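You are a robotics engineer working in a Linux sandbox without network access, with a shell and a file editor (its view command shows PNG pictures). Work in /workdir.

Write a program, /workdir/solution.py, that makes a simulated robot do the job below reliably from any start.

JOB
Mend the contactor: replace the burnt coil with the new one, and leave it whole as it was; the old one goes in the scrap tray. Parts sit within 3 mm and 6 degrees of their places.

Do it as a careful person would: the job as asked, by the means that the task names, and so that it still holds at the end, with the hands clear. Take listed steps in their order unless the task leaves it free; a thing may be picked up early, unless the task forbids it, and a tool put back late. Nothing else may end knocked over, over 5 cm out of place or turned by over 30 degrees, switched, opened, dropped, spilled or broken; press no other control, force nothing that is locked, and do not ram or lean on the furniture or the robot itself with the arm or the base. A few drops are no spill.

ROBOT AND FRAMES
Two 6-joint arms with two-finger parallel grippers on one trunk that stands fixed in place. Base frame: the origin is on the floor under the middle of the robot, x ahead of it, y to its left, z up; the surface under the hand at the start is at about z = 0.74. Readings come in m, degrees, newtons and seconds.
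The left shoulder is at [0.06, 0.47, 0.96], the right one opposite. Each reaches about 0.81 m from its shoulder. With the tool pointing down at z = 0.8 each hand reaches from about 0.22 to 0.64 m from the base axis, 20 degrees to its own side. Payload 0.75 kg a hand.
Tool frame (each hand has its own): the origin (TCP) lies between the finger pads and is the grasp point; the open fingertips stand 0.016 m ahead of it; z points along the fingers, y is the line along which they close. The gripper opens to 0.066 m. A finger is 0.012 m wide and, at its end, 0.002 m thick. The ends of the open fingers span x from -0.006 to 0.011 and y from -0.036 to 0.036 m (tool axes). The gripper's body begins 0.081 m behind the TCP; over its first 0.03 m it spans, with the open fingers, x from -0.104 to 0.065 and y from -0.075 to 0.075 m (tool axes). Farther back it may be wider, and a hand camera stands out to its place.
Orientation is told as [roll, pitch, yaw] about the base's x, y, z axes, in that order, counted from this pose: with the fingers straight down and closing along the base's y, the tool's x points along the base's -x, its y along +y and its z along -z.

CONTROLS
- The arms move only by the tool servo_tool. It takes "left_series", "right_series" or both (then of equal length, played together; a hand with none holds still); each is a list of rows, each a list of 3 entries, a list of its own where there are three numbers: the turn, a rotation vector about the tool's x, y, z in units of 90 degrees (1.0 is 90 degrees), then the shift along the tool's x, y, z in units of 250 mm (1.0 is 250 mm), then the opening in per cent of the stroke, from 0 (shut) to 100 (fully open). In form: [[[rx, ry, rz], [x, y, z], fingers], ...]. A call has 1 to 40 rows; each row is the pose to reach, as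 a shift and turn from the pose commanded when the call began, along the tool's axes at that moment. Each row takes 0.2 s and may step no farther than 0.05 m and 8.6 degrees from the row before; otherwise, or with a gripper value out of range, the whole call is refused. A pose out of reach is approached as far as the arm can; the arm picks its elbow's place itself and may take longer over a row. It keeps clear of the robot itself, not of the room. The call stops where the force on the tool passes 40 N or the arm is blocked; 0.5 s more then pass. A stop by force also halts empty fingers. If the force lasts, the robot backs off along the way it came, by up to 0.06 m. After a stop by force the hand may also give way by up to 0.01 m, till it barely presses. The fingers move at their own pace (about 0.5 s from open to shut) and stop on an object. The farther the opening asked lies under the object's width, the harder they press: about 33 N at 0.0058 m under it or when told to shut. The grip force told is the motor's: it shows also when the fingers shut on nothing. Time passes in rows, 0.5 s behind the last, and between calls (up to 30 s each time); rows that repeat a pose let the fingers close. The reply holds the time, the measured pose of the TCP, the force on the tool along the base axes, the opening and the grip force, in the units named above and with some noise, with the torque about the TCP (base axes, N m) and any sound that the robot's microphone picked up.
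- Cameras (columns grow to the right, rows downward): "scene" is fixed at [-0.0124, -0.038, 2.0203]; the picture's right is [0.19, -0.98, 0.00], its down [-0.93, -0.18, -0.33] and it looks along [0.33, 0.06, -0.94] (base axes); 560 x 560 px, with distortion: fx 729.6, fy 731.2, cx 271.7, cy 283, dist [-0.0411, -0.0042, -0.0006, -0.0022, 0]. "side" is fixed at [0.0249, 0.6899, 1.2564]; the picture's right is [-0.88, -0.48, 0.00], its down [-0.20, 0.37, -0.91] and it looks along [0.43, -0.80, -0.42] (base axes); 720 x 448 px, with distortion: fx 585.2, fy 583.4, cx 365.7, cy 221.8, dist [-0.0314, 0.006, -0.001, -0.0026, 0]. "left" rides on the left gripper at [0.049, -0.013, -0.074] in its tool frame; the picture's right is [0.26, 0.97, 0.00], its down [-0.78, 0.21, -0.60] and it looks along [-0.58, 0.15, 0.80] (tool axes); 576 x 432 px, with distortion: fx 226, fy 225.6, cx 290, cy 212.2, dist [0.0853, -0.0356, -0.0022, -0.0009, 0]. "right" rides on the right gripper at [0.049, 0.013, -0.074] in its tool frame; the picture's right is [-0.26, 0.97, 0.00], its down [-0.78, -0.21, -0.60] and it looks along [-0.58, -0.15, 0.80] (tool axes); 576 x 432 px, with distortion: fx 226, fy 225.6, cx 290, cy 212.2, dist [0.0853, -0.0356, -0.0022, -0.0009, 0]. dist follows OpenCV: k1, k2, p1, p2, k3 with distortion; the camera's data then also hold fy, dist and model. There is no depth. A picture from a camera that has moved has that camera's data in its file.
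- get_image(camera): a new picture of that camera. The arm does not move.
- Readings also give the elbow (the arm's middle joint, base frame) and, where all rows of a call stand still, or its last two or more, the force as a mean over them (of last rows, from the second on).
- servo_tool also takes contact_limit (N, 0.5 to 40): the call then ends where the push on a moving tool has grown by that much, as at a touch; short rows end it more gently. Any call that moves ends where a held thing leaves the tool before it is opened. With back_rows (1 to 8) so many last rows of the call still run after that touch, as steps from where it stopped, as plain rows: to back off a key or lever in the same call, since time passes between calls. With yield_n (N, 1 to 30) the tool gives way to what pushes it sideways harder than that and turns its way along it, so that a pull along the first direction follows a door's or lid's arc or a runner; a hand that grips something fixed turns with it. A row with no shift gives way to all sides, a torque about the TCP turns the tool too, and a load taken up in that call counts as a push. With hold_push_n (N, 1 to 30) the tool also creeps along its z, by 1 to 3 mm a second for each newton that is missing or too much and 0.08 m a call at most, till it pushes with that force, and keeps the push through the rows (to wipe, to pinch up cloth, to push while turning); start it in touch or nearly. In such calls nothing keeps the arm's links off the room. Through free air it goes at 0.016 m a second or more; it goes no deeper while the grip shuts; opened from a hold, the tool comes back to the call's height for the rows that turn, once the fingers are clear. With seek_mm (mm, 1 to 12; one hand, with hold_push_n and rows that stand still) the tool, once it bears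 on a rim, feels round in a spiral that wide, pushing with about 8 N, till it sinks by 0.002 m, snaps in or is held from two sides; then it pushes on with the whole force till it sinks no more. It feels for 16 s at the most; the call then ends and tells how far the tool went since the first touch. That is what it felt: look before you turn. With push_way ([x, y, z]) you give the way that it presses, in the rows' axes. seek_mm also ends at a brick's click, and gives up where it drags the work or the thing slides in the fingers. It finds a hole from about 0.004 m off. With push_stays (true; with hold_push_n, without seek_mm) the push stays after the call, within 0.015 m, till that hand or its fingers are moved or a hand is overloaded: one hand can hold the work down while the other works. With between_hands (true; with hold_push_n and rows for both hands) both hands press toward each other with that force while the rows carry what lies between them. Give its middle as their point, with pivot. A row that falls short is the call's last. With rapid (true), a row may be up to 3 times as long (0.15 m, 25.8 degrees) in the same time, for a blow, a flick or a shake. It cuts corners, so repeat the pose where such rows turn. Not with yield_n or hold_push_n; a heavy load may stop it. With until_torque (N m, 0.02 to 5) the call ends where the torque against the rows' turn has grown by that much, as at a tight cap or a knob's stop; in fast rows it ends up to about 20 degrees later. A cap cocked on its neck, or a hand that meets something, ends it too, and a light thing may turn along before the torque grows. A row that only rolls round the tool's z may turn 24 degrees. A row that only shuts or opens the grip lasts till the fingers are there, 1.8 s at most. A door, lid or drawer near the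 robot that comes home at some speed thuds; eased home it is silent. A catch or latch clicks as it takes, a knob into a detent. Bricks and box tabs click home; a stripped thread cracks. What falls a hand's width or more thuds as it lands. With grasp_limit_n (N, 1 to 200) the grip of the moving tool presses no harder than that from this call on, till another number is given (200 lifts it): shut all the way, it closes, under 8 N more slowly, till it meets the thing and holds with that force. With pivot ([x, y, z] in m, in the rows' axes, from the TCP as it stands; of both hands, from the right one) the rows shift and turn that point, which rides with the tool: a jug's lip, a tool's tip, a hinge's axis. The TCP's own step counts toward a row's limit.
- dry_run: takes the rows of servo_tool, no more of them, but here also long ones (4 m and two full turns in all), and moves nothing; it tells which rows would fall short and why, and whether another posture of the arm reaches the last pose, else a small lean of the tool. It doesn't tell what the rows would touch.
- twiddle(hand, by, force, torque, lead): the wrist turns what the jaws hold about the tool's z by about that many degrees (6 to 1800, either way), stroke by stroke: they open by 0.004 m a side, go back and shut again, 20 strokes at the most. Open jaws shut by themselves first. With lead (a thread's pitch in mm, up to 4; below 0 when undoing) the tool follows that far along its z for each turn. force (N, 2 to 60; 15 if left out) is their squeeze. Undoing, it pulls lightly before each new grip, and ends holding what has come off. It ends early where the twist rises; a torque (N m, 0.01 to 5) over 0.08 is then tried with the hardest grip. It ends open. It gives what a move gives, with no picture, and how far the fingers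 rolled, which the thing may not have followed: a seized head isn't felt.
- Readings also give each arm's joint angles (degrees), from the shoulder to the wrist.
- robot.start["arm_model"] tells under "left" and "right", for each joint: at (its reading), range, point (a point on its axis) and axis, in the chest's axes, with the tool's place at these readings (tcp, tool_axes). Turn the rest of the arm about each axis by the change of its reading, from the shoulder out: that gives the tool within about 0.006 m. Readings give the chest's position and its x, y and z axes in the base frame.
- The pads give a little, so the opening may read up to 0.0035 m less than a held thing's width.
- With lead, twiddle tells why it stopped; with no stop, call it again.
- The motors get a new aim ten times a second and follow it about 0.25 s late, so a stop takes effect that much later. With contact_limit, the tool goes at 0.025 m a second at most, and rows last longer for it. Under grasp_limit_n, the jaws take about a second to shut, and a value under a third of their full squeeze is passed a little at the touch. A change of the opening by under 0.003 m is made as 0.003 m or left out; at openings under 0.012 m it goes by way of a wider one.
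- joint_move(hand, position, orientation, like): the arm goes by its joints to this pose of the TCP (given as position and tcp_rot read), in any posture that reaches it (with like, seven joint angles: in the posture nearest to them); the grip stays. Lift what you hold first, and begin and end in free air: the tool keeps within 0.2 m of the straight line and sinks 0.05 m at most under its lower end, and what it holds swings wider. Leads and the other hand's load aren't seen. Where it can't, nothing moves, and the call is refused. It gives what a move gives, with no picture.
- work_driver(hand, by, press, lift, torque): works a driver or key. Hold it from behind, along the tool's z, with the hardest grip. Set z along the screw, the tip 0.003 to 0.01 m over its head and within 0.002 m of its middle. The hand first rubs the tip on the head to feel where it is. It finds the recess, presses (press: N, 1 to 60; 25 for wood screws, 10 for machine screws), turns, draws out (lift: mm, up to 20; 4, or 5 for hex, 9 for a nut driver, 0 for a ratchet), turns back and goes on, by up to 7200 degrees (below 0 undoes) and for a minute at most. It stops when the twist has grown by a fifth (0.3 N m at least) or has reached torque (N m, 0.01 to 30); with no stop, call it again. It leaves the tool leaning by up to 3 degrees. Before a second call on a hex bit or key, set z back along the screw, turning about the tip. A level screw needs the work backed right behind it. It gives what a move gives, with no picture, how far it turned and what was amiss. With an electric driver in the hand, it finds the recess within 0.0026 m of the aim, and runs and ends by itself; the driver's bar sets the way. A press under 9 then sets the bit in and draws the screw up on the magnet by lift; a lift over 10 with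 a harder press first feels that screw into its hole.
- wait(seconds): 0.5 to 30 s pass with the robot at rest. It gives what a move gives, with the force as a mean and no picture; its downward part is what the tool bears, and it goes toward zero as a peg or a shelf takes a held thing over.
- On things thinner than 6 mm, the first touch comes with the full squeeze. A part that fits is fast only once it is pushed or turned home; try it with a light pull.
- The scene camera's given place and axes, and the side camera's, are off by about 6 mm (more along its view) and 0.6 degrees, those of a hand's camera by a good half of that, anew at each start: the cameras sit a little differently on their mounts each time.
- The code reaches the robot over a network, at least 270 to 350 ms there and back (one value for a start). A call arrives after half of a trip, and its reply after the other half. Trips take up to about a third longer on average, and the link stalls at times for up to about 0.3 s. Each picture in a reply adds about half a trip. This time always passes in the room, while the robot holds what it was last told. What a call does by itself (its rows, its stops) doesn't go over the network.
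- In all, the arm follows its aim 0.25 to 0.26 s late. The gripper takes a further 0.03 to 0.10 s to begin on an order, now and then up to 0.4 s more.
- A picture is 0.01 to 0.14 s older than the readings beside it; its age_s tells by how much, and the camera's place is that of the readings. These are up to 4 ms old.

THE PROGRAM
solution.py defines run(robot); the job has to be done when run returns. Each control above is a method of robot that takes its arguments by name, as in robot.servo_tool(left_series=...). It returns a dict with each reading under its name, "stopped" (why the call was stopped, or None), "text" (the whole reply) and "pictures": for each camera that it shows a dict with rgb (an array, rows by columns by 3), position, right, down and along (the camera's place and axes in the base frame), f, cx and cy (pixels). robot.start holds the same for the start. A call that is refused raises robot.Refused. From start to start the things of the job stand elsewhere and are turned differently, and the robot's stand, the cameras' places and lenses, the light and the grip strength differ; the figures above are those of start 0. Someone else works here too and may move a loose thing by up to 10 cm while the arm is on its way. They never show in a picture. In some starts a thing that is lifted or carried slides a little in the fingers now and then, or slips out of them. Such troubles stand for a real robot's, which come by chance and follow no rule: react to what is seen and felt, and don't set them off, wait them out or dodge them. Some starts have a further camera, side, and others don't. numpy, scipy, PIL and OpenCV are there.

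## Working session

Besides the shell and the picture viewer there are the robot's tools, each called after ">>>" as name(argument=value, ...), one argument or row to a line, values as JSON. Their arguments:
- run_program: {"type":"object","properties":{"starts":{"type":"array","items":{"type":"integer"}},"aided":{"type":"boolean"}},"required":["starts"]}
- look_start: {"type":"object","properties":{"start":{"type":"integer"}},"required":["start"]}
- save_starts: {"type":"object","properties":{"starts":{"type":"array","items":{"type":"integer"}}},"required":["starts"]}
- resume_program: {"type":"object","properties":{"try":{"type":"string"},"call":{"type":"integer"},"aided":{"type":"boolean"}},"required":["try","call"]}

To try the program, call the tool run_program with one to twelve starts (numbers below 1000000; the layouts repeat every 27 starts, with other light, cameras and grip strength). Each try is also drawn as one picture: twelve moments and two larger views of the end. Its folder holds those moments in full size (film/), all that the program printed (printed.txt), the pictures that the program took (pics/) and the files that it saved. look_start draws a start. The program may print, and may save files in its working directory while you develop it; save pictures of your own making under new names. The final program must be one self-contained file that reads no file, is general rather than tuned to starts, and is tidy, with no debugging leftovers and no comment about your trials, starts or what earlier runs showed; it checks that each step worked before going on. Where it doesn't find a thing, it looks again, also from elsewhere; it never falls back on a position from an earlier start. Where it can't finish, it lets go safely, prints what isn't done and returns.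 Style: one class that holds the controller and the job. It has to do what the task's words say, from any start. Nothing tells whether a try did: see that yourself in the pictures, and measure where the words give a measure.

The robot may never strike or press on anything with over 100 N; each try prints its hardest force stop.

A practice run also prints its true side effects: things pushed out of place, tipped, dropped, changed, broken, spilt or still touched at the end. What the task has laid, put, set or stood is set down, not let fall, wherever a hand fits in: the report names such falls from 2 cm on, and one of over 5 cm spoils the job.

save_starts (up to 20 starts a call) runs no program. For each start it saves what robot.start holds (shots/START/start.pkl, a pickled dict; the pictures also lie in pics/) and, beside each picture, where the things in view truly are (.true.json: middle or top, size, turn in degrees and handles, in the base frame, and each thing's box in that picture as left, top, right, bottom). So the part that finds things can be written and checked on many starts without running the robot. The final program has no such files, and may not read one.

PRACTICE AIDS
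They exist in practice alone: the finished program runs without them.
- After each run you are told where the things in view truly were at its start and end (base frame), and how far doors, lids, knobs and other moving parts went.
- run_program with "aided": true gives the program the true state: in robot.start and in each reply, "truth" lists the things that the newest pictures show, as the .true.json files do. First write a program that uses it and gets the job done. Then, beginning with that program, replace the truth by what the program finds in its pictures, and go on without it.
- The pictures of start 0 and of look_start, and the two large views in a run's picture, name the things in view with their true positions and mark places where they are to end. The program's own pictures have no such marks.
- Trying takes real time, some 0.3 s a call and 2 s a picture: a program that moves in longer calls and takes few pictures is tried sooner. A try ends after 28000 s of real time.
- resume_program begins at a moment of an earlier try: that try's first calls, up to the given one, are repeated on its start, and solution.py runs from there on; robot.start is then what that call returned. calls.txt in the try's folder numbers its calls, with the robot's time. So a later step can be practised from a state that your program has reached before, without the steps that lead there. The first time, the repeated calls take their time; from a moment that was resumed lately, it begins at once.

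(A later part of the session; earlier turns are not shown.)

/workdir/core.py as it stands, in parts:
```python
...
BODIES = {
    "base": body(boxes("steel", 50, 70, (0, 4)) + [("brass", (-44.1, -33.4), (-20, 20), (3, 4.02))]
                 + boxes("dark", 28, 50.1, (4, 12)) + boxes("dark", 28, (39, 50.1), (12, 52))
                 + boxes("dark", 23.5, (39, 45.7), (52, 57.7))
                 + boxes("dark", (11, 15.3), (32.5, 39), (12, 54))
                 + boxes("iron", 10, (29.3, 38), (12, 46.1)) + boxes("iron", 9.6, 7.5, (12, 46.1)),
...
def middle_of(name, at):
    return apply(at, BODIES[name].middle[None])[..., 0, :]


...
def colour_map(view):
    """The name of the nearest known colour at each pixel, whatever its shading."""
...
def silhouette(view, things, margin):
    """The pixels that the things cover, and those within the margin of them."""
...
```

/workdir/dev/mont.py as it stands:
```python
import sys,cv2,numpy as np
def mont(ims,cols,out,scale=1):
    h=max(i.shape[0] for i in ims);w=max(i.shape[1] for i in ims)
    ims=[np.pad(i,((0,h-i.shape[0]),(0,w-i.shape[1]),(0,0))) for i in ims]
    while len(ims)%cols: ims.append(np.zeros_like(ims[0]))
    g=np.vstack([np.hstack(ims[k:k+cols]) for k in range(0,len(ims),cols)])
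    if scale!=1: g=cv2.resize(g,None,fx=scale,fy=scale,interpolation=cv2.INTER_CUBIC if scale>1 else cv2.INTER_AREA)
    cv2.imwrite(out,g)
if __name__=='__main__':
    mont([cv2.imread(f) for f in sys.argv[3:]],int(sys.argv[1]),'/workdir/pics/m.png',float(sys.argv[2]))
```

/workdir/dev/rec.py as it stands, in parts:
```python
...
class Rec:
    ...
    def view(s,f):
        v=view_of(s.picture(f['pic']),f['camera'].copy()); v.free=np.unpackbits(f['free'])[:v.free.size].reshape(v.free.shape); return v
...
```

```bash
cd /workdir && cat dev/rec.py dev/full.py dev/hook.py; ls runs/023_start70/pics | head -60
```

```text
import sys,pickle,glob,time,json
exec(open('/workdir/core.py').read())
sys.path.insert(0,'/workdir/dev')
from mont import mont
np.set_printoptions(suppress=True,precision=2,linewidth=170)
class Rec:
    def __init__(s,run):
        s.dir=glob.glob(f'/workdir/runs/{run}')[0]; d=pickle.load(open(s.dir+'/record.pkl','rb')); s.__dict__.update(d)
        s.calls=[i for i,c in enumerate(s.log) if c[0]=='get_image']
    def picture(s,n):
        i=s.calls[n]; cam,p=list(s.log[i][2]['pictures'].items())[0]
        if p.get('rgb') is not None: return dict(p,rgb=cv2.imdecode(p['rgb'],1))
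        fs=sorted(f for f in glob.glob(s.dir+'/pics/*.png') if not f.split('/')[-1].startswith('000_'))
        fs.sort(key=lambda f:int(f.split('/')[-1].split('_')[0]))
        return dict(p,rgb=cv2.imread(fs[n])[...,::-1].copy())
    def view(s,f):
        v=view_of(s.picture(f['pic']),f['camera'].copy()); v.free=np.unpackbits(f['free'])[:v.free.size].reshape(v.free.shape); return v
    def fits_of(s,n): return [f for f in s.fits if f['pic']==n]
def drawfit(view,moving,fixed,im=None,s=2,col=(0,255,255)):
    if im is None:
        im=cv2.resize((np.clip((view.tone**2-8)/255,0,1)**.7*255).astype(np.uint8)[...,::-1],None,fx=s,fy=s,interpolation=cv2.INTER_CUBIC)
    e=outline(view,moving,fixed)
    off=np.arange(-1,1.1,.25)
    r=response(view.sharp,e,e.pixels[:,None]+off[:,None]*e.normals[:,None]).max(1) if len(e.pixels) else []
    for u,c,k in zip(e.pixels,e.crease,r): cv2.circle(im,tuple(np.round(((u+.5)*s-.5)*16).astype(int).tolist()),14,(255,0,255) if k<.2 else (255,255,0) if c else col,-1,cv2.LINE_AA,4)
    return im,e
def crop(view,moving,fixed,size=540,pad=14):
    e=outline(view,moving,fixed); lo,hi=e.pixels.min(0)-pad,e.pixels.max(0)+pad; c=(lo+hi)/2; h=(hi-lo).max()/2
    s=max(2,int(size/2/h)+1); im,_=drawfit(view,moving,fixed,s=s)
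    return cv2.resize(cv2.getRectSubPix(im,(int(2*h*s),)*2,tuple(((c+.5)*s).tolist())),(size,size),interpolation=cv2.INTER_AREA)
# usage: full.py run:pic ...
exec(open('/workdir/dev/rec.py').read())
ims=[];C={}
for a in sys.argv[1:]:
    r,n=a.split(':');R=C.setdefault(r,Rec(r));im=R.picture(int(n))['rgb'][...,::-1].copy();im=cv2.resize(im,(576,432));cv2.putText(im,a,(5,20),0,.6,(0,0,255),2);ims.append(im)
mont(ims,3,'/workdir/pics/m.png')


# ================================================================= development hooks
import pickle, time, traceback, sys
np.set_printoptions(suppress=True, precision=2, linewidth=200)
VERBOSE = 1
_fit = fit
_state = dict(n=0, robot=None)
def _t(): return _state['m'].reading['time']
def fit(view, guesses, fixed, twists, tries):
    f = _fit(view, guesses, fixed, twists, tries)
    _state['fits'].append(dict(pic=_state['n'] - 1, camera=view.camera.copy(), guesses=guesses, fixed=fixed, twists=twists, tries=tries, free=np.packbits(view.free), found=f and dict(poses=f.poses, score=f.score)))
    if f:
        n = list(f.poses)[0]; g = guesses[f.index][n]
        print(f'   fit p{_state["n"]-1} {list(f.poses)} s={f.score:.2f} n={f.size:.0f} u={f.surprise:.1f} d={(middle_of(n, f.poses[n]) - middle_of(n, g)) * 1000} r={rotvec_of(f.correction) / DEG}')
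    else: print('   fit none', list(guesses[0]))
    return f
class Proxy:
    def __init__(s, robot): s.r = robot; s.start = robot.start; s.Refused = robot.Refused; s.log = []
    def __getattr__(s, name):
        def call(**kw):
            o = getattr(s.r, name)(**kw)
            if name == 'get_image':
                _state['n'] += 1
                q = dict(o); q['pictures'] = {k: dict(p, rgb=None) for k, p in o['pictures'].items()}
                s.log.append((name, kw, q))
                if 'truth' in o: s.truth = o['truth']
            else: s.log.append((name, kw, o))
            return o
        return call
import zlib, base64
def snap(m, what, *a):
    _state['states'][len(m.robot.log)] = (what, a and a[0], zlib.compress(pickle.dumps(dict(arms=[vars(x) for x in m.arms], args=a, rest={k: v for k, v in vars(m).items() if k not in ('robot', 'arms', 'reading')}))))
class Dev(Mender):
    def advance(s, *a): snap(s, 'advance', *a); return Mender.advance(s, *a)
    def insert(s, arm, *a): snap(s, 'insert', arm.holds, arm.side, *a); return Mender.insert(s, arm, *a)
    def recover(s, *a): snap(s, 'recover'); return Mender.recover(s, *a)
    def follow(s, arm, path, free=True):
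        q0 = arm.angles; f0 = arm.trim.copy(); l0 = arm.aim - q0; by = sys._getframe(1).f_code.co_name
        try: Mender.follow(s, arm, path, free)
        finally:
            q1 = arm.angles; qg = path[-1]; e = (s.tool(arm) - s.tool(arm, qg))[:3, 3] * 1000
            _state['moves'].append(dict(side=arm.side, q0=q0, q1=q1, qg=qg, f0=f0, l0=l0, l1=arm.aim - q1, free=free, n=len(path), e=e, F=s.reading[arm.side + '_wrist_force'], by=by, t=_t()))
            if VERBOSE > 1: print(f'     mv t={_t():.0f} {by} n={len(path)} z={(s.tool(arm)[2,3]-TABLE)*1000:.1f} e={e} want={(qg-q0)/DEG} miss={(q1-qg)/DEG} F={s.reading[arm.side+"_wrist_force"]}')
    def command(s, arm, aims):
        try: Mender.command(s, arm, aims)
        finally:
            if s.reading.get('heard') or s.reading['stopped']: print(f'  t={_t():.0f} call {len(s.robot.log)} HEARD {s.reading.get("heard")} STOP {s.reading["stopped"]} F={s.reading[arm.side+"_wrist_force"]} w={s.width(arm)*1000:.1f}')
    def see_grip(s, arm, view, *a):
        g = arm.grip; ok = Mender.see_grip(s, arm, view, *a); d = (arm.grip - g)[:3, 3] * 1000; r = rotvec_of(arm.grip @ inverse(g)) / DEG
        if norm(d) > 1.5 or norm(r) > 1.5: print(f'  t={_t():.0f} p{_state["n"]-1} grip moved {d} {r}')
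        if not ok: print('  UNSEEN grip')
        return ok
    def persist(s, step, *a):
        def traced(*b):
            try: return step(*b)
            except (RuntimeError, s.robot.Refused): raise
            except Exception: print('CRASH', traceback.format_exc()); raise
        return Mender.persist(s, traced, *a)
    def calibrate(s, arm, picture):
        Mender.calibrate(s, arm, picture)
        if VERBOSE > 1: print('   mount', arm.side, round(arm.mount_score, 2), arm.mount[:3, 3] * 1000)
    def plan(s, name, where):
        r = Mender.plan(s, name, where)
        arm, g, goal, via = r; a, b = s.things[name] @ g, goal @ g
        d = lambda t: f'{t[:3,3]*1000} lean {np.arcsin(t[2,0])/-DEG:.0f} span {norm(t[:3,3]-arm.lengths[2]*t[:3,2]-arm.shoulder):.3f} roll {s.joints(arm,t)[5]/DEG:.0f}'
        print(f't={_t():.0f} call {len(s.robot.log)} p{_state["n"]} PLAN {name}->{where} {arm.side} via={via} up={s.things[name][2,:3].round(1)}>{goal[2,:3].round()} from {d(a)} to {d(b)}')
        return r
    def search(s, view, name, *a):
        r = Mender.search(s, view, name, *a)
        print(f'  t={_t():.0f} p{_state["n"]-1} SEARCH {name}', *[f'{f.score:.2f}/{f.size:.0f} {middle_of(name, f.at)[:2]*1000} up={f.at[2,:3].round()};' for f in r]); return r
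    def set_fingers(s, arm, o):
        Mender.set_fingers(s, arm, o)
        if o == 0: print(f'  t={_t():.0f} grip {s.width(arm)*1000:.1f} F={s.reading[arm.side+"_wrist_force"]} skew={rotvec_of(arm.skew)/DEG} off={arm.offset*1000}')
    def line_up(s, arm, seat, *a):
        Mender.line_up(s, arm, seat, *a); m = inverse(seat) @ s.tool(arm) @ arm.grip
        print(f'  t={_t():.0f} p{_state["n"]-1} entered {m[:3,3]*1000} {rotvec_of(m)/DEG}')
    def descend(s, arm, goal, *a):
        r = Mender.descend(s, arm, goal, *a)
        print(f'  t={_t():.0f} descend touch={r} e={(s.tool(arm)-goal)[:3,3]*1000} F={s.reading[arm.side+"_wrist_force"]}')
        return r
    def sink(s, arm, seat):
        r = Mender.sink(s, arm, seat); m = inverse(seat) @ s.tool(arm) @ arm.grip
        print(f'  t={_t():.0f} sunk {r} {m[:3,3]*1000} {rotvec_of(m)/DEG}'); return r
    def see_seated(s, arm, name, *a, **k):
        Mender.see_seated(s, arm, name, *a, **k); m = inverse(s.seat_of(name)) @ s.things[name]
        print(f'  t={_t():.0f} SEATED? {name} {m[:3,3]*1000} {rotvec_of(m)/DEG}')
def run(robot):
    p = Proxy(robot); _state.update(n=0, fits=[], moves=[], states={}); m = _state['m'] = _state.get('cls', Dev)(p)
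    import io, contextlib; buf = io.StringIO()
    with contextlib.redirect_stdout(buf):
        try: m.mend()
        except Exception: print('CRASH', traceback.format_exc())
        print('END t', _t(), 'calls', len(p.log), 'pics', _state['n'], 'cpu', round(time.process_time()))
    if type(robot).__name__ != 'Offline': open('log.txt', 'w').write(buf.getvalue())
    print('\n'.join([l[:90] for l in buf.getvalue().split('\n') if l.startswith(('Trouble', 'Not done', 'END', 'CRASH')) or 'snap' in l][-7:]))
    if type(robot).__name__ != 'Offline': pickle.dump(dict(start=robot.start, log=p.log, fits=_state['fits'], moves=_state['moves'], states=_state['states']), open('record.pkl', 'wb'))

def resumed(robot, blob):
    p = Proxy(robot); _state.update(n=0, fits=[], moves=[], states={}); d = pickle.loads(zlib.decompress(base64.b64decode(blob)))
    m = _state['m'] = Dev.__new__(Dev); vars(m).update(d['rest']); m.robot, m.reading = p, robot.start
    m.arms = [SimpleNamespace(**x) for x in d['arms']]
    return m, d['args']
def finish(m):
    print('END t', _t(), 'calls', len(m.robot.log), 'pics', _state['n'], 'cpu', round(time.process_time()))
    pickle.dump(dict(start=m.robot.start, log=m.robot.log, fits=_state['fits'], moves=_state['moves'], states=_state['states']), open('record.pkl', 'wb'))
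000_left.json
000_left.png
000_right.json
000_right.png
000_scene.json
000_scene.png
000_side.json
000_side.png
004_scene.json
004_scene.png
007_left.json
007_left.png
009_left.json
009_left.png
019_left.json
019_left.png
030_left.json
030_left.png
033_left.json
033_left.png
035_left.json
035_left.png
044_left.json
044_left.png
056_left.json
056_left.png
058_left.json
058_left.png
061_left.json
061_left.png
068_left.json
068_left.png
080_left.json
080_left.png
084_right.json
084_right.png
087_right.json
087_right.png
098_right.json
098_right.png
107_right.json
107_right.png
110_right.json
110_right.png
117_scene.json
117_scene.png
119_right.json
119_right.png
122_right.json
122_right.png
124_right.json
124_right.png
138_right.json
138_right.png
149_right.json
149_right.png
153_left.json
153_left.png
155_left.json
155_left.png
```

```bash
cd /workdir && dev/log.sh 023_start69 220 | head -150; sed -n 295,325p <(cat src/c_hand.py; sed -n 1,420p src/d_job.py)
```

```text
== /workdir/runs/023_start69
  t=9 p0 SEARCH base 0.66/407 [456.21  49.2 ] up=[0. 0. 1.]; 0.28/426 [701.82 -71.9 ] up=[0. 0. 1.]; 0.23/397 [676.19   5.47] up=[0. 0. 1.];
  t=9 p0 SEARCH tray 0.90/262 [335.09  17.52] up=[0. 0. 1.]; 0.22/248 [283.44  81.44] up=[0. 0. 1.]; 0.13/182 [408.08  49.37] up=[0. 0. 1.];
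  t=9 p0 SEARCH new coil 0.90/169 [ 361.45 -112.28] up=[0. 0. 1.]; 0.90/169 [ 361.46 -112.12] up=[0. 0. 1.]; 0.89/169 [ 361.58 -112.3 ] up=[0. 0. 1.];
t=9 call 3 p1 PLAN cover->aside left via=aside up=[0. 0. 1.]>[0. 0. 1.] from [456.23  53.01 821.77] lean 20 span 0.530 roll 58 to [320.02 183.81 769.77] lean 20 span 0.340 roll 85
  t=32 descend touch=False e=[-0.48 -0.13 -0.73] F=[-7.3, 8.7, 3.7]
  t=34 grip 55.0 F=[-12.6, 13.0, 4.1] skew=[ 0.96  0.61 -0.23] off=[7.45 8.88 1.44]
  t=38 call 14 HEARD pop STOP None F=[3.7, -4.9, 4.6] w=55.0
  t=44 descend touch=True e=[ 1.88 -1.84 23.75] F=[0.6, 0.9, 15.4]
t=51 call 25 p5 PLAN carrier->aside left via=aside up=[0. 0. 1.]>[0. 0. 1.] from [456.23  53.01 816.77] lean 20 span 0.530 roll 58 to [420.02 223.81 763.77] lean 20 span 0.402 roll 91
  t=64 descend touch=False e=[0.49 0.15 2.06] F=[-7.8, 7.1, 3.4]
  t=67 grip 31.3 F=[-13.9, 12.0, 1.9] skew=[ 0.69  0.75 -0.18] off=[8.02 9.26 2.13]
  t=77 descend touch=True e=[ 1.21 -1.06 22.27] F=[-5.8, 3.7, 15.3]
t=83 call 48 p9 PLAN armature->aside left via=aside up=[0. 0. 1.]>[0. 0. 1.] from [456.23  53.01 809.87] lean 20 span 0.529 roll 59 to [500.02 243.81 763.77] lean 20 span 0.468 roll 90
  t=94 descend touch=False e=[ 0.54 -0.29  0.69] F=[-11.7, 11.1, 2.2]
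  t=96 grip 19.5 F=[-5.1, 5.2, 4.0] skew=[ 0.49  0.62 -0.09] off=[8.08 9.42 1.76]
  t=98 call 57 HEARD None STOP stopped in row 8 (left hand): the held thing left the tool; the commanded pose is now the measured one F=[5.7, -2.5, 0.2] w=0.0
Trouble: the armature left the fingers.
  t=109 p11 SEARCH armature 0.81/85 [518.86 143.91] up=[0. 0. 1.]; 0.82/85 [518.17 143.59] up=[0. 0. 1.]; 0.32/82 [ 656.94 -121.4 ] up=[0. 0. 1.];
  t=114 p12 SEARCH armature 0.71/166 [523.92 142.99] up=[0. 0. 1.]; 0.52/177 [521.3  147.02] up=[-1.  0.  0.]; 0.50/182 [518.64 147.38] up=[-1.  0.  0.];
t=114 call 65 p13 PLAN burnt coil->tray left via=tray up=[0. 0. 1.]>[0. 0. 1.] from [456.23  53.01 781.77] lean 20 span 0.528 roll 60 to [333.35  20.91 773.77] lean 20 span 0.458 roll 5
  t=132 descend touch=False e=[ 1.1  -0.21  0.65] F=[-6.4, 6.0, 5.2]
  t=136 grip 47.3 F=[-9.6, 9.7, 3.7] skew=[ 0.54  0.63 -0.09] off=[7.93 9.5  1.72]
  t=140 p15 grip moved [0.54 0.1  2.51] [ 0.1  -0.18  0.06]
  t=146 descend touch=True e=[ 0.68 -2.62 26.8 ] F=[-9.1, 17.0, 12.8]
t=152 call 88 p17 PLAN new coil->seat right via=aside up=[0. 0. 1.]>[0. 0. 1.] from [ 362.64 -114.49  770.  ] lean 0 span 0.467 roll 111 to [ 280.  -117.5  770. ] lean 0 span 0.415 roll -32
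  t=178 descend touch=False e=[-0.23 -0.83 -1.33] F=[-6.2, -6.4, 4.8]
  t=180 grip 47.4 F=[-9.5, -9.7, 3.9] skew=[ 0.85 -1.41 -0.  ] off=[ 1.91 10.99  2.37]
  t=192 descend touch=True e=[ 1.12  1.05 24.69] F=[-4.3, -7.7, 14.3]
t=198 call 111 p21 PLAN new coil->seat left via=seat up=[ 0. -0.  1.]>[0. 0. 1.] from [ 281.28 -111.71  768.84] lean 30 span 0.531 roll 40 to [456.25  56.04 780.84] lean 30 span 0.506 roll 79
  t=222 descend touch=False e=[-0.57  1.22 -2.11] F=[-7.9, 18.0, 5.4]
  t=228 grip 47.3 F=[-9.1, 20.3, 4.3] skew=[ 0.67  0.01 -0.09] off=[ 7.93  9.5  -0.77]
  t=240 p25 entered [-0.76  1.08 31.22] [ 0.1   0.51 -0.13]
  t=248 descend touch=True e=[ 0.02 -0.27  8.43] F=[-9.2, 7.9, 11.1]
  t=248 sunk True [-0.25 -0.35  0.45] [-0.17  0.47 -0.37]
  t=254 SEATED? new coil [ 0.48 -0.74  0.19] [-0.01  0.01 -0.08]
t=254 call 147 p27 PLAN armature->seat left via=aside up=[0. 0. 1.]>[0. 0. 1.] from [514.4  141.39 761.4 ] lean 40 span 0.482 roll -105 to [ 280.   -130.34  761.4 ] lean 40 span 0.523 roll 58
  t=272 descend touch=True e=[ 2.16  0.38 41.64] F=[-15.0, 14.0, 15.8]
  t=275 descend touch=True e=[ 4.66  0.07 17.35] F=[-10.4, 15.2, 20.2]
Trouble: the armature does not let the fingers down beside it.
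  t=285 SEATED? armature [ 66.87  94.44 -49.89] [ -0.94  -3.05 -79.97]
Trouble: the armature can't be taken as it lies.
  t=294 SEATED? armature [ 67.07  94.59 -50.31] [ -1.11  -3.36 -79.48]
Trouble: the armature can't be taken as it lies.
  t=303 SEATED? armature [ 66.74  94.62 -49.57] [ -0.91  -3.13 -79.59]
Trouble: the armature can't be taken as it lies.
  t=312 SEATED? armature [ 66.73  94.61 -49.81] [ -0.9   -3.   -79.69]
Trouble: the armature can't be taken as it lies.
  t=321 SEATED? armature [ 67.02  94.75 -50.07] [ -0.69  -2.77 -79.93]
Trouble: the armature can't be taken as it lies.
  t=330 SEATED? armature [ 67.1   94.68 -50.44] [ -0.79  -2.99 -79.75]
Trouble: the armature can't be taken as it lies.
  t=339 SEATED? armature [ 67.09  94.43 -50.07] [ -1.    -3.49 -79.98]
Trouble: the armature can't be taken as it lies.
  t=348 SEATED? armature [ 66.96  94.45 -50.09] [ -1.07  -3.54 -79.83]
t=348 call 199 p37 PLAN armature->seat left via=seat up=[0.1 0.  1. ]>[0. 0. 1.] from [526.96 145.13 759.78] lean -4 span 0.571 roll -42 to [456.23  53.26 809.81] lean -5 span 0.565 roll -135
  t=365 descend touch=True e=[ 1.87  0.57 28.6 ] F=[-3.7, 2.7, 11.2]
  t=368 descend touch=False e=[ 1.47 -1.03 -0.11] F=[8.8, -6.0, -7.7]
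  t=371 grip 19.5 F=[-14.1, 9.7, 4.6] skew=[ 0.75  0.49 -0.4 ] off=[7.51 8.08 1.87]
  t=379 p40 grip moved [-1.14  1.2   4.19] [-0.54 -2.67  0.6 ]
  t=408 p44 entered [-0.41 -0.29  8.94] [ 2.36  0.72 -0.24]
  t=410 descend touch=True e=[ 1.95 -0.94 15.98] F=[-9.2, 11.6, 10.1]
  t=416 descend touch=True e=[ 2.55 -0.94 16.38] F=[-16.4, 17.4, 5.6]
  t=422 descend touch=True e=[ 0.85 -0.74 15.38] F=[-15.8, 17.1, 6.4]
  t=429 descend touch=True e=[ 1.85 -3.24 16.08] F=[-17.4, 17.1, 6.6]
  t=429 sunk False [ 1.88 -3.1   8.06] [0.26 0.01 0.14]
  t=440 p46 entered [-2.28  0.74  6.29] [-0.02  0.89 -0.25]
  t=443 descend touch=True e=[-0.21  0.56  8.97] F=[-8.3, 8.7, 11.1]
  t=443 sunk True [-0.5   0.52  0.98] [-0.08  0.58  0.08]
  t=448 SEATED? armature [-0.47  0.09  0.03] [-0.    0.   -0.51]
t=448 call 274 p48 PLAN carrier->seat left via=seat up=[ 0. -0.  1.]>[0. 0. 1.] from [421.45 223.6  763.77] lean 20 span 0.403 roll 89 to [456.23  53.01 816.77] lean 20 span 0.530 roll 57
  t=466 descend touch=False e=[0.73 0.47 1.14] F=[-7.3, 4.7, 5.4]
  t=467 grip 31.3 F=[-1.2, 0.8, 5.5] skew=[ 1.21  0.68 -0.23] off=[7.45 8.88 3.91]
  t=469 p50 grip moved [-2.15  0.3   0.33] [0.03 0.03 0.21]
  t=479 p52 entered [-1.42  0.23  7.67] [ 1.07  0.77 -0.1 ]
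  t=486 descend touch=True e=[ 0.54 -2.85  7.16] F=[-9.0, 9.1, 10.4]
  t=486 sunk True [ 0.43 -2.83 -0.85] [ 0.05  0.28 -0.06]
  t=492 SEATED? carrier [ 0.67 -1.57  0.25] [ 0.01  0.   -0.23]
t=492 call 301 p54 PLAN cover->seat left via=seat up=[-0.  0.  1.]>[0. 0. 1.] from [322.08 202.59 770.03] lean 15 span 0.339 roll 73 to [456.35  73.45 822.03] lean 15 span 0.528 roll 55
  t=506 descend touch=False e=[ 1.09 -1.04  1.53] F=[5.6, -2.7, 5.6]
  t=509 grip 55.0 F=[-5.9, 5.2, 5.6] skew=[ 1.14  0.19 -0.22] off=[7.45 8.88 1.67]
  t=522 p58 entered [-0.49  0.78  1.85] [ 0.12 -0.08 -0.07]
  t=524 descend touch=True e=[0.3  0.32 9.7 ] F=[-6.8, 8.6, 14.2]
  t=524 sunk True [0.32 0.32 1.71] [-0.01 -0.17 -0.15]
  t=529 SEATED? cover [0.25 0.36 0.73] [-0.   -0.01  0.05]
  t=533 grip 0.0 F=[0.4, -0.2, -7.1] skew=[ 0.21  0.54 -0.21] off=[ 7.15 10.37  2.63]
  t=549 call 336 HEARD snap STOP None F=[-0.5, 4.3, 23.5] w=0.0
END t 557.8 calls 340 pics 60 cpu 95
            raise RuntimeError(trouble)

    def follow(self, arm, path, free=True):
        """Move through joint angles with each motor leading, and learn from where the joints stop."""
        there, since, way, aims = arm.angles, arm.angles, np.zeros(6), [arm.aim]
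        for angles in path:
            turning = np.sign(angles - there) * (np.abs(angles - there) > SLIP / 3)
            since = np.where(turning * (turning != way), there, since)
            way, there = np.where(turning, turning, way), np.where(turning, angles, there)
            down, up = self.leads(arm, angles)
            aims.append(np.where(turning, angles + np.where(turning > 0, up, down), aims[-1]))
        self.command(arm, aims[1:])
        asked, short = np.abs(there - since), there - arm.angles
        telling = (asked > 0.9 * SLIP) & (free | (short * way < 0.4 * asked))
        sides = np.array([way < 0, way > 0]) | (asked > 5 * DEG)
        arm.trim += 0.45 * np.clip(short, -DEG, DEG) * telling * sides
        drift = arm.trim.mean(0) - np.clip(arm.trim.mean(0), -0.6 * DEG, 0.6 * DEG)
        arm.aim, arm.trim = arm.aim - drift, np.clip(arm.trim - drift, -1.2 * DEG, 1.2 * DEG)

    def glide(self, arm, goal, stride=10 * MM, free=True):
        """Move the tool in a straight line; free tells that nothing should be in its way."""
        self.follow(arm, self.joints(arm, line_between(self.tool(arm), goal, stride)), free)

    def errors(self, arm, goal):
        """What each joint does at the fingertips or the held part, and what is wanted, in leeways."""
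        point = arm.grip[:3, 3] if arm.holds else FINGERTIP
        effects = rates(arm, arm.angles, point) / LEEWAY[:, None]
        return effects, effects @ (self.joints(arm, goal) - arm.angles)

    def nudge(self, arm, goal, free=True):
        """Make a short move with only those joints that are worth unsticking."""
```

```bash
cd /workdir && python3 dev/full.py 023_start70:0 023_start70:17 023_start70:18 023_start70:19 023_start69:12 023_start69:27 023_start69:28 023_start69:29 023_start69:37
```

```text
(no output)
```

View /workdir/pics/m.png

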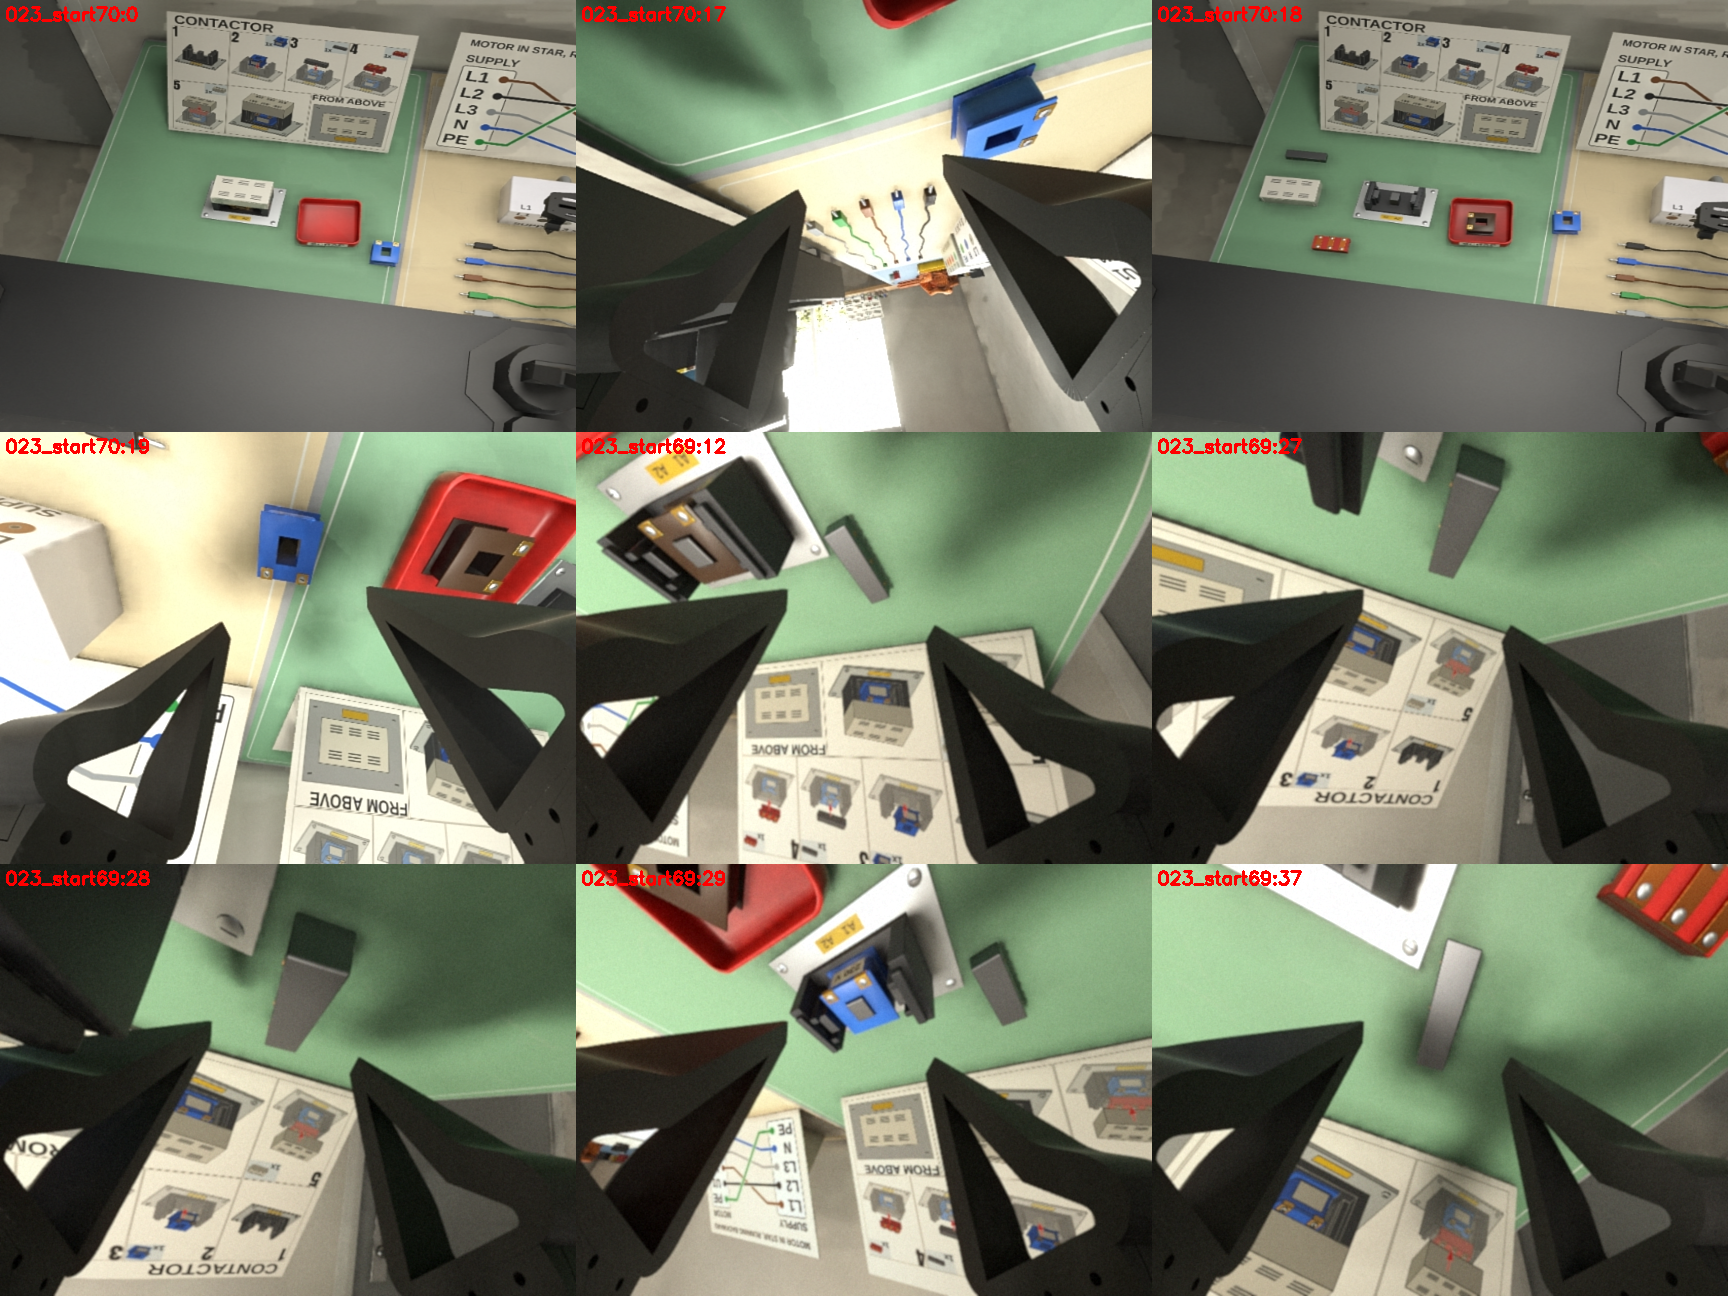

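```bash
cd /workdir && cat > dev/c1.py <<'EOF'
# colour share of search fits
exec(open('/workdir/dev/rec.py').read())
import os
def share(view,name,at,colours):
    m=silhouette(view,{name:at},0)&(view.free>0)
    return np.isin(colours,BODIES[name].colours)[m].mean() if m.any() else 0
for d in sorted(glob.glob('/workdir/runs/0[12]*')):
    r=os.path.basename(d)
    if r<'012' or not os.path.exists(d+'/record.pkl'): continue
    R=Rec(r); cache={}
    for f in R.fits:
        if f['tries']==1 and len(f['guesses'])>=6 and f['found'] and f['found']['score']>0.45:
            name=list(f['guesses'][0])[0]
            try:
                if f['pic'] not in cache:
                    v=R.view(f); cache={f['pic']:(v,colour_map(v))}
            except Exception as e: print(r,'err',e); continue
            v,c=cache[f['pic']]; at=f['found']['poses'][name]
            print(r,f['pic'],'scene' if v.free.shape==(560,560) else 'hand',name,round(f['found']['score'],2),'share',round(share(v,name,at,c),2),(middle_of(name,at)*1000).round(),flush=True)
EOF
timeout 560 python3 dev/c1.py > pics/c1.txt; wc -l pics/c1.txt; grep hand pics/c1.txt; for n in base tray "new coil"; do echo $n; grep "scene $n" pics/c1.txt | sed 's/.*share //' | sort -n | head -4; done; grep scene pics/c1.txt | grep -v -e base -e tray -e "new coil"
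```

```text
542 pics/c1.txt
017_start12 33 hand carrier 0.9 share 0.65 [419. 303. 751.]
017_start12 33 hand carrier 0.89 share 0.65 [419. 303. 751.]
017_start12 33 hand carrier 0.9 share 0.65 [419. 303. 751.]
017_start25 19 hand tray 0.49 share 0.75 [356. -86. 750.]
017_start25 19 hand tray 0.72 share 0.76 [357. -86. 751.]
017_start26 4 hand cover 0.87 share 0.62 [276. 104. 756.]
017_start26 4 hand cover 0.7 share 0.63 [278. 103. 754.]
017_start26 4 hand cover 0.56 share 0.56 [197.  43. 767.]
017_start7 27 hand armature 0.51 share 0.72 [301. 137. 750.]
017_start7 27 hand armature 0.65 share 0.67 [303. 142. 749.]
017_start7 27 hand armature 0.62 share 0.78 [301. 142. 750.]
018_start30 9 hand carrier 0.79 share 0.64 [415.  10. 749.]
018_start30 9 hand carrier 0.68 share 0.58 [413.  15. 753.]
018_start30 9 hand carrier 0.66 share 0.58 [413.  15. 753.]
018_start37 21 hand new coil 0.81 share 0.93 [338.  21. 758.]
018_start37 21 hand new coil 0.82 share 0.93 [338.  21. 758.]
018_start37 21 hand new coil 0.82 share 0.93 [338.  20. 758.]
018_start37 21 hand new coil 0.85 share 0.0 [483.   4. 767.]
020_start40 19 hand new coil 0.84 share 0.91 [424.  69. 757.]
020_start40 19 hand new coil 0.83 share 0.91 [424.  69. 757.]
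020_start40 19 hand new coil 0.84 share 0.91 [424.  69. 757.]
020_start40 19 hand new coil 0.66 share 0.0 [563.  53. 760.]
020_start42 48 hand carrier 0.97 share 0.23 [347. 180. 749.]
020_start42 48 hand carrier 0.97 share 0.23 [347. 180. 749.]
020_start42 48 hand carrier 0.97 share 0.23 [347. 180. 749.]
020_start43 12 hand armature 0.93 share 0.48 [520. 142. 754.]
020_start43 12 hand armature 0.93 share 0.49 [520. 142. 754.]
020_start43 12 hand armature 0.76 share 0.99 [575. 217. 781.]
020_start43 24 hand armature 0.93 share 0.49 [521. 142. 754.]
020_start43 24 hand armature 0.94 share 0.48 [521. 142. 754.]
020_start43 24 hand armature 0.84 share 1.0 [576. 217. 781.]
020_start43 26 hand armature 0.94 share 0.49 [520. 142. 754.]
020_start43 26 hand armature 0.95 share 0.49 [520. 142. 754.]
020_start43 26 hand armature 0.83 share 0.99 [577. 217. 780.]
020_start43 28 hand armature 0.92 share 0.49 [520. 142. 753.]
020_start43 28 hand armature 0.84 share 1.0 [575. 217. 781.]
020_start43 28 hand armature 0.93 share 0.48 [520. 142. 754.]
020_start43 30 hand armature 0.93 share 0.49 [520. 142. 754.]
020_start43 30 hand armature 0.84 share 0.99 [575. 217. 781.]
020_start43 30 hand armature 0.93 share 0.49 [521. 142. 754.]
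020_start43 32 hand armature 0.92 share 0.48 [521. 141. 754.]
020_start43 32 hand armature 0.83 share 0.98 [576. 217. 781.]
020_start43 32 hand armature 0.93 share 0.48 [521. 142. 754.]
020_start43 34 hand armature 0.91 share 0.49 [520. 142. 754.]
020_start43 34 hand armature 0.84 share 0.99 [576. 217. 781.]
020_start43 34 hand armature 0.9 share 0.48 [520. 142. 754.]
020_start43 36 hand armature 0.9 share 0.48 [521. 141. 753.]
020_start43 36 hand armature 0.7 share 1.0 [577. 208. 780.]
020_start43 36 hand armature 0.7 share 0.5 [574. 338. 753.]
020_start43 38 hand armature 0.91 share 0.49 [521. 142. 753.]
020_start43 38 hand armature 0.81 share 0.98 [576. 217. 781.]
020_start43 38 hand armature 0.64 share 0.44 [560. 341. 750.]
020_start43 40 hand armature 0.9 share 0.48 [521. 141. 753.]
020_start43 40 hand armature 0.85 share 0.99 [576. 217. 781.]
020_start43 40 hand armature 0.9 share 0.48 [521. 141. 753.]
020_start43 42 hand armature 0.89 share 0.5 [521. 141. 753.]
020_start43 42 hand armature 0.72 share 1.0 [576. 216. 781.]
020_start43 42 hand armature 0.89 share 0.5 [521. 141. 753.]
020_start43 44 hand armature 0.92 share 0.49 [521. 141. 754.]
020_start43 44 hand armature 0.84 share 0.98 [576. 217. 780.]
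020_start43 44 hand armature 0.93 share 0.49 [521. 142. 754.]
020_start46 33 hand carrier 0.92 share 0.21 [275. 211. 751.]
020_start46 33 hand carrier 0.92 share 0.21 [275. 211. 751.]
020_start46 33 hand carrier 0.91 share 0.21 [275. 211. 751.]
021_start43 1 hand armature 0.93 share 0.49 [520. 142. 755.]
021_start43 1 hand armature 0.93 share 0.49 [520. 142. 754.]
021_start43 1 hand armature 0.84 share 0.99 [576. 217. 781.]
021_start43 5 hand armature 0.88 share 0.49 [530. 136. 754.]
021_start43 5 hand armature 0.88 share 0.49 [530. 137. 754.]
021_start43 5 hand armature 0.51 share 0.03 [579. 234. 788.]
021_start43 34 hand cover 0.93 share 0.48 [400. 248. 757.]
021_start43 34 hand cover 0.69 share 0.91 [591. 212. 797.]
022_start53 23 hand new coil 0.83 share 0.76 [260. -30. 756.]
022_start53 23 hand new coil 0.83 share 0.76 [260. -30. 756.]
022_start53 23 hand new coil 0.83 share 0.76 [260. -30. 756.]
022_start53 23 hand new coil 0.6 share 0.0 [ 455. -127.  759.]
022_start54 2 hand base 0.48 share 0.59 [447.  79. 761.]
022_start54 3 hand base 0.66 share 0.67 [454.  85. 757.]
022_start54 3 hand tray 0.78 share 0 [320.  52. 755.]
022_start54 3 hand new coil 0.82 share 0 [ 398. -116.  756.]
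022_start54 3 hand new coil 0.8 share 0 [ 397. -115.  756.]
022_start55 14 hand armature 0.8 share 0.81 [482. 362. 749.]
022_start55 14 hand armature 0.77 share 0.82 [482. 362. 749.]
022_start55 14 hand armature 0.78 share 0.8 [482. 362. 749.]
022_start58 31 hand armature 0.87 share 0.84 [353. 303. 746.]
022_start58 31 hand armature 0.86 share 0.84 [353. 303. 746.]
022_start58 31 hand armature 0.86 share 0.84 [353. 303. 746.]
022_start60 13 hand armature 0.65 share 0.69 [434.  82. 747.]
022_start60 13 hand armature 0.84 share 0.74 [434.  77. 746.]
022_start60 13 hand armature 0.84 share 0.74 [433.  77. 746.]
023_start65 8 hand carrier 0.96 share 0.86 [525. 229. 749.]
023_start65 8 hand carrier 0.98 share 0.86 [525. 229. 749.]
023_start65 8 hand carrier 0.97 share 0.85 [525. 229. 749.]
023_start65 58 hand cover 0.68 share 0.92 [337. 258. 757.]
023_start65 58 hand cover 0.65 share 0.92 [337. 258. 756.]
023_start65 58 hand cover 0.98 share 0.92 [337. 258. 757.]
023_start69 12 hand armature 0.52 share 0.6 [521. 147. 749.]
023_start69 12 hand armature 0.5 share 0.59 [519. 147. 752.]
023_start69 12 hand armature 0.71 share 0.7 [524. 143. 749.]
023_start70 19 hand new coil 0.76 share 0.85 [ 406. -262.  757.]
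023_start70 19 hand new coil 0.77 share 0.84 [ 406. -262.  759.]
023_start70 19 hand new coil 0.79 share 0.84 [ 406. -262.  759.]
023_start70 19 hand new coil 0.87 share 0.0 [ 373. -111.  762.]
base
0.7 [458.  82. 769.]
0.72 [447. 145. 769.]
0.72 [447. 196. 769.]
0.72 [447. 196. 769.]
tray
0.8 [353. -84. 755.]
0.92 [484. -62. 755.]
0.94 [451. -67. 755.]
0.94 [458. -64. 755.]
new coil
0.67 [473. 179. 756.]
0.67 [473. 179. 756.]
0.67 [473. 179. 756.]
0.69 [471. 180. 756.]
012_start5 59 scene carrier 0.7 share 0.67 [383. 244. 750.]
016_start12 32 scene carrier 0.67 share 0.65 [392. 375. 750.]
016_start14 29 scene armature 0.68 share 0.84 [359. 276. 748.]
016_start14 29 scene armature 0.69 share 0.84 [359. 277. 748.]
016_start17 24 scene armature 0.89 share 0.71 [614. 413. 748.]
016_start18 18 scene burnt coil 0.89 share 0.19 [392.  50. 756.]
016_start18 18 scene burnt coil 0.9 share 0.19 [392.  49. 756.]
016_start20 39 scene carrier 0.72 share 0.62 [548. 180. 750.]
017_start12 32 scene carrier 0.71 share 0.64 [420. 303. 750.]
017_start12 32 scene carrier 0.7 share 0.63 [420. 303. 750.]
017_start26 3 scene cover 0.61 share 0.97 [279. 105. 757.]
017_start7 26 scene armature 0.49 share 0.63 [301. 139. 748.]
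017_start7 26 scene armature 0.62 share 0.64 [299. 142. 748.]
017_start7 26 scene armature 0.47 share 0.59 [645. 332. 748.]
020_start42 47 scene carrier 0.71 share 0.61 [344. 182. 750.]
020_start43 11 scene armature 0.72 share 0.61 [518. 140. 748.]
020_start43 23 scene armature 0.74 share 0.63 [518. 140. 748.]
020_start43 25 scene armature 0.76 share 0.62 [518. 140. 748.]
020_start43 27 scene armature 0.73 share 0.62 [518. 140. 748.]
020_start43 29 scene armature 0.76 share 0.64 [518. 140. 748.]
020_start43 31 scene armature 0.7 share 0.64 [518. 140. 748.]
020_start43 33 scene armature 0.7 share 0.62 [518. 140. 748.]
020_start43 35 scene armature 0.72 share 0.63 [518. 140. 748.]
020_start43 37 scene armature 0.76 share 0.62 [518. 140. 748.]
020_start43 39 scene armature 0.7 share 0.6 [518. 140. 748.]
020_start43 41 scene armature 0.73 share 0.64 [518. 140. 748.]
020_start43 43 scene armature 0.72 share 0.61 [518. 140. 748.]
020_start46 32 scene carrier 0.65 share 0.63 [274. 210. 750.]
020_start46 32 scene carrier 0.64 share 0.62 [274. 210. 750.]
021_start43 0 scene armature 0.75 share 0.62 [518. 140. 748.]
021_start43 4 scene armature 0.65 share 0.61 [527. 136. 748.]
021_start43 33 scene cover 0.5 share 0.88 [395. 242. 757.]
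022_start55 13 scene armature 0.81 share 0.76 [477. 355. 748.]
022_start55 13 scene armature 0.68 share 0.75 [477. 359. 748.]
022_start58 30 scene armature 0.79 share 0.8 [353. 306. 748.]
022_start58 30 scene armature 0.8 share 0.78 [353. 307. 748.]
022_start60 12 scene armature 0.77 share 0.8 [433.  77. 748.]
022_start60 12 scene armature 0.78 share 0.8 [432.  76. 748.]
022_start60 12 scene armature 0.48 share 0.64 [550. 162. 748.]
023_start65 57 scene cover 0.55 share 0.95 [337. 254. 757.]
023_start69 11 scene armature 0.81 share 0.84 [519. 144. 748.]
023_start69 11 scene armature 0.82 share 0.83 [518. 144. 748.]
```

```bash
cd /workdir && cat dev/p3.py dev/p4.py dev/resume.py dev/t15.py dev/build.sh; python3 dev/resume.py 023_start69
```

```text
import sys,pickle,zlib,time
exec(open('/workdir/core.py').read())
np.set_printoptions(suppress=True,precision=2,linewidth=200)
def load(run,pick):
    R=pickle.load(open(f'/workdir/runs/{run}/record.pkl','rb'))
    k=[k for k,v in R['states'].items() if v[:2]==pick][-1]
    d=pickle.loads(zlib.decompress(R['states'][k][2]))
    m=Mender.__new__(Mender);m.lost={};vars(m).update(d['rest']);m.arms=[SimpleNamespace(**x) for x in d['arms']]
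    return m
def P(m,name,where):
    try: return SimpleNamespace(name=name,**dict(zip(('arm','grasp','goal','where'),m.plan(name,where))))
    except RuntimeError: return None
def show(m,name,mv):
    d=lambda t:f'{np.arcsin(t[2,0])/-DEG:.0f}/{norm(t[:3,3]-mv.arm.lengths[2]*t[:3,2]-mv.arm.shoulder)*1000:.0f}'
    return f' | {mv.name[:3]} {mv.arm.side[0]} {d(m.things[mv.name]@mv.grasp)}>{d(mv.goal@mv.grasp)} {mv.where} up={mv.goal[2,:3].round().astype(int)}'
if __name__=='__main__':
    m=load('016_start14',('recover',()))
    for n in ('armature','carrier'): print(m.things[n][:2,3],np.arctan2(m.things[n][1,0],m.things[n][0,0])/DEG)
    mv=P(m,'armature','seat');print(mv and show(m,'armature',mv))
    rng=np.random.default_rng(0)
    for run in ('016_start16','016_start21'):
      for name in ('new coil','armature','carrier','cover'):
        for face in (1,3,5):
            m=load(run,('advance',name))
            m.things.pop(name,None)
            for n in ['new coil','armature','carrier','cover'][['new coil','armature','carrier','cover'].index(name)+1:]: assert not m.is_seated(n)
            spots,c=m.free_spots(name,rests_of(name)[face]);i=rng.choice(np.argsort(c)[:len(c)//2]);m.things[name]=spots[i]
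            out=f'{name} {face} {spots[i][:2,3]*1000}';t0=time.time()
            for k in range(5):
                mv=P(m,name,'seat')
                if not mv: out+=' FAIL';break
                out+=show(m,name,mv);m.things[name]=mv.goal
                if mv.where=='seat':break
            print(out,round(time.time()-t0))
    import resource; print('MB',resource.getrusage(0).ru_maxrss/1000)
exec(open('/workdir/dev/p3.py').read().split("if __name__")[0])
R=pickle.load(open(f'/workdir/runs/020_start43/record.pkl','rb'))
ks=[k for k,v in R['states'].items() if v[0]=='recover'];d=pickle.loads(zlib.decompress(R['states'][ks[-1]][2]))
m=Mender.__new__(Mender);vars(m).update(d['rest']);m.arms=[SimpleNamespace(**x) for x in d['arms']]
at=m.lost['armature'];print(at);m.things['armature']=at
g=grasps_of('armature',True);g=g[np.minimum((at@g)[:,2,2],g[:,2,2])<-.5]
for arm in m.arms:
    c=m.efforts(arm,'armature',at[None],g)[0];t=at@g
    span=norm(t[:,:3,3]-arm.offset-.2*t[:,:3,2]-arm.shoulder);k=np.argsort(span)[:3]
    print(arm.side,np.isfinite(c).sum(),span[k],np.arccos(-t[k,2,2])/DEG)
    k=np.flatnonzero((span<.57)&(t[:,2,2]<-.55)&(abs(t[:,2,1])<.4))
    for i in k[::4]: print(round(span[i],3),round(np.arcsin(t[i,2,0])/-DEG),(m.joints(arm,t[i])/DEG).round(),c[i],clearance(m.ground(0,'armature'),t[i],hand_points(.031,0)))
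im=np.clip((m.ground(0)-TABLE)*2500,0,255).astype(np.uint8);im=cv2.merge([im,np.maximum(im,m.mat*np.uint8(70)),im])
cv2.imwrite('/workdir/pics/m.png',cv2.resize(im.T[1].T[80:600,50:400].T[::-1,::-1],None,fx=1.6,fy=1.6))
mv=P(m,'armature','seat');print(mv and show(m,'armature',mv)); print(mv and (at@mv.grasp))
# usage: resume.py RUN CALL test.py [verbose]; without CALL lists the snapshots
import sys,pickle,base64,subprocess
d=pickle.load(open(f'/workdir/runs/{sys.argv[1]}/record.pkl','rb'))['states']
if len(sys.argv)<3: print({k:v[:2] for k,v in d.items()});sys.exit()
subprocess.run(['/workdir/dev/build.sh',(sys.argv+['1'])[4]])
open('/workdir/solution.py','a').write(f'\nBLOB={base64.b64encode(d[int(sys.argv[2])][2])!r}\n'+open(sys.argv[3]).read())

def run(robot):
    import io, contextlib
    m, a = resumed(robot, BLOB); buf = io.StringIO()
    steps = list(STEPS)[list(STEPS).index(a):]
    with contextlib.redirect_stdout(buf):
        try:
            while steps and m.persist(m.advance, *steps[0]): del steps[0]
            m.persist(m.withdraw); print('left', steps)
        except Exception: print('CRASH', traceback.format_exc())
        finish(m)
    open('log.txt', 'w').write(buf.getvalue())
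    print('\n'.join([l[:90] for l in buf.getvalue().split('\n') if l.startswith(('Trouble', 'left', 'END', 'CRASH')) or 'snap' in l][-7:]))
#!/bin/bash
cd /workdir; cat src/a_geometry.py src/b_vision.py src/c_hand.py src/d_job.py > core.py
if [ "$1" = final ]; then cp core.py solution.py; else cat core.py dev/hook.py | sed "s/^VERBOSE = 1/VERBOSE = ${1:-1}/" > solution.py; fi
python3 -m py_compile solution.py && wc -l core.py
{3: ('advance', 'cover'), 25: ('advance', 'carrier'), 48: ('advance', 'armature'), 57: ('recover', ()), 61: ('advance', 'armature'), 65: ('advance', 'burnt coil'), 88: ('advance', 'new coil'), 111: ('advance', 'new coil'), 126: ('insert', 'new coil'), 147: ('advance', 'armature'), 158: ('recover', ()), 162: ('advance', 'armature'), 164: ('recover', ()), 167: ('advance', 'armature'), 169: ('recover', ()), 172: ('advance', 'armature'), 174: ('recover', ()), 177: ('advance', 'armature'), 179: ('recover', ()), 182: ('advance', 'armature'), 184: ('recover', ()), 187: ('advance', 'armature'), 189: ('recover', ()), 192: ('advance', 'armature'), 194: ('recover', ()), 197: ('advance', 'armature'), 214: ('insert', 'armature'), 274: ('advance', 'carrier'), 283: ('insert', 'carrier'), 301: ('advance', 'cover'), 312: ('insert', 'cover'), 339: ('advance', 'cover')}
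```

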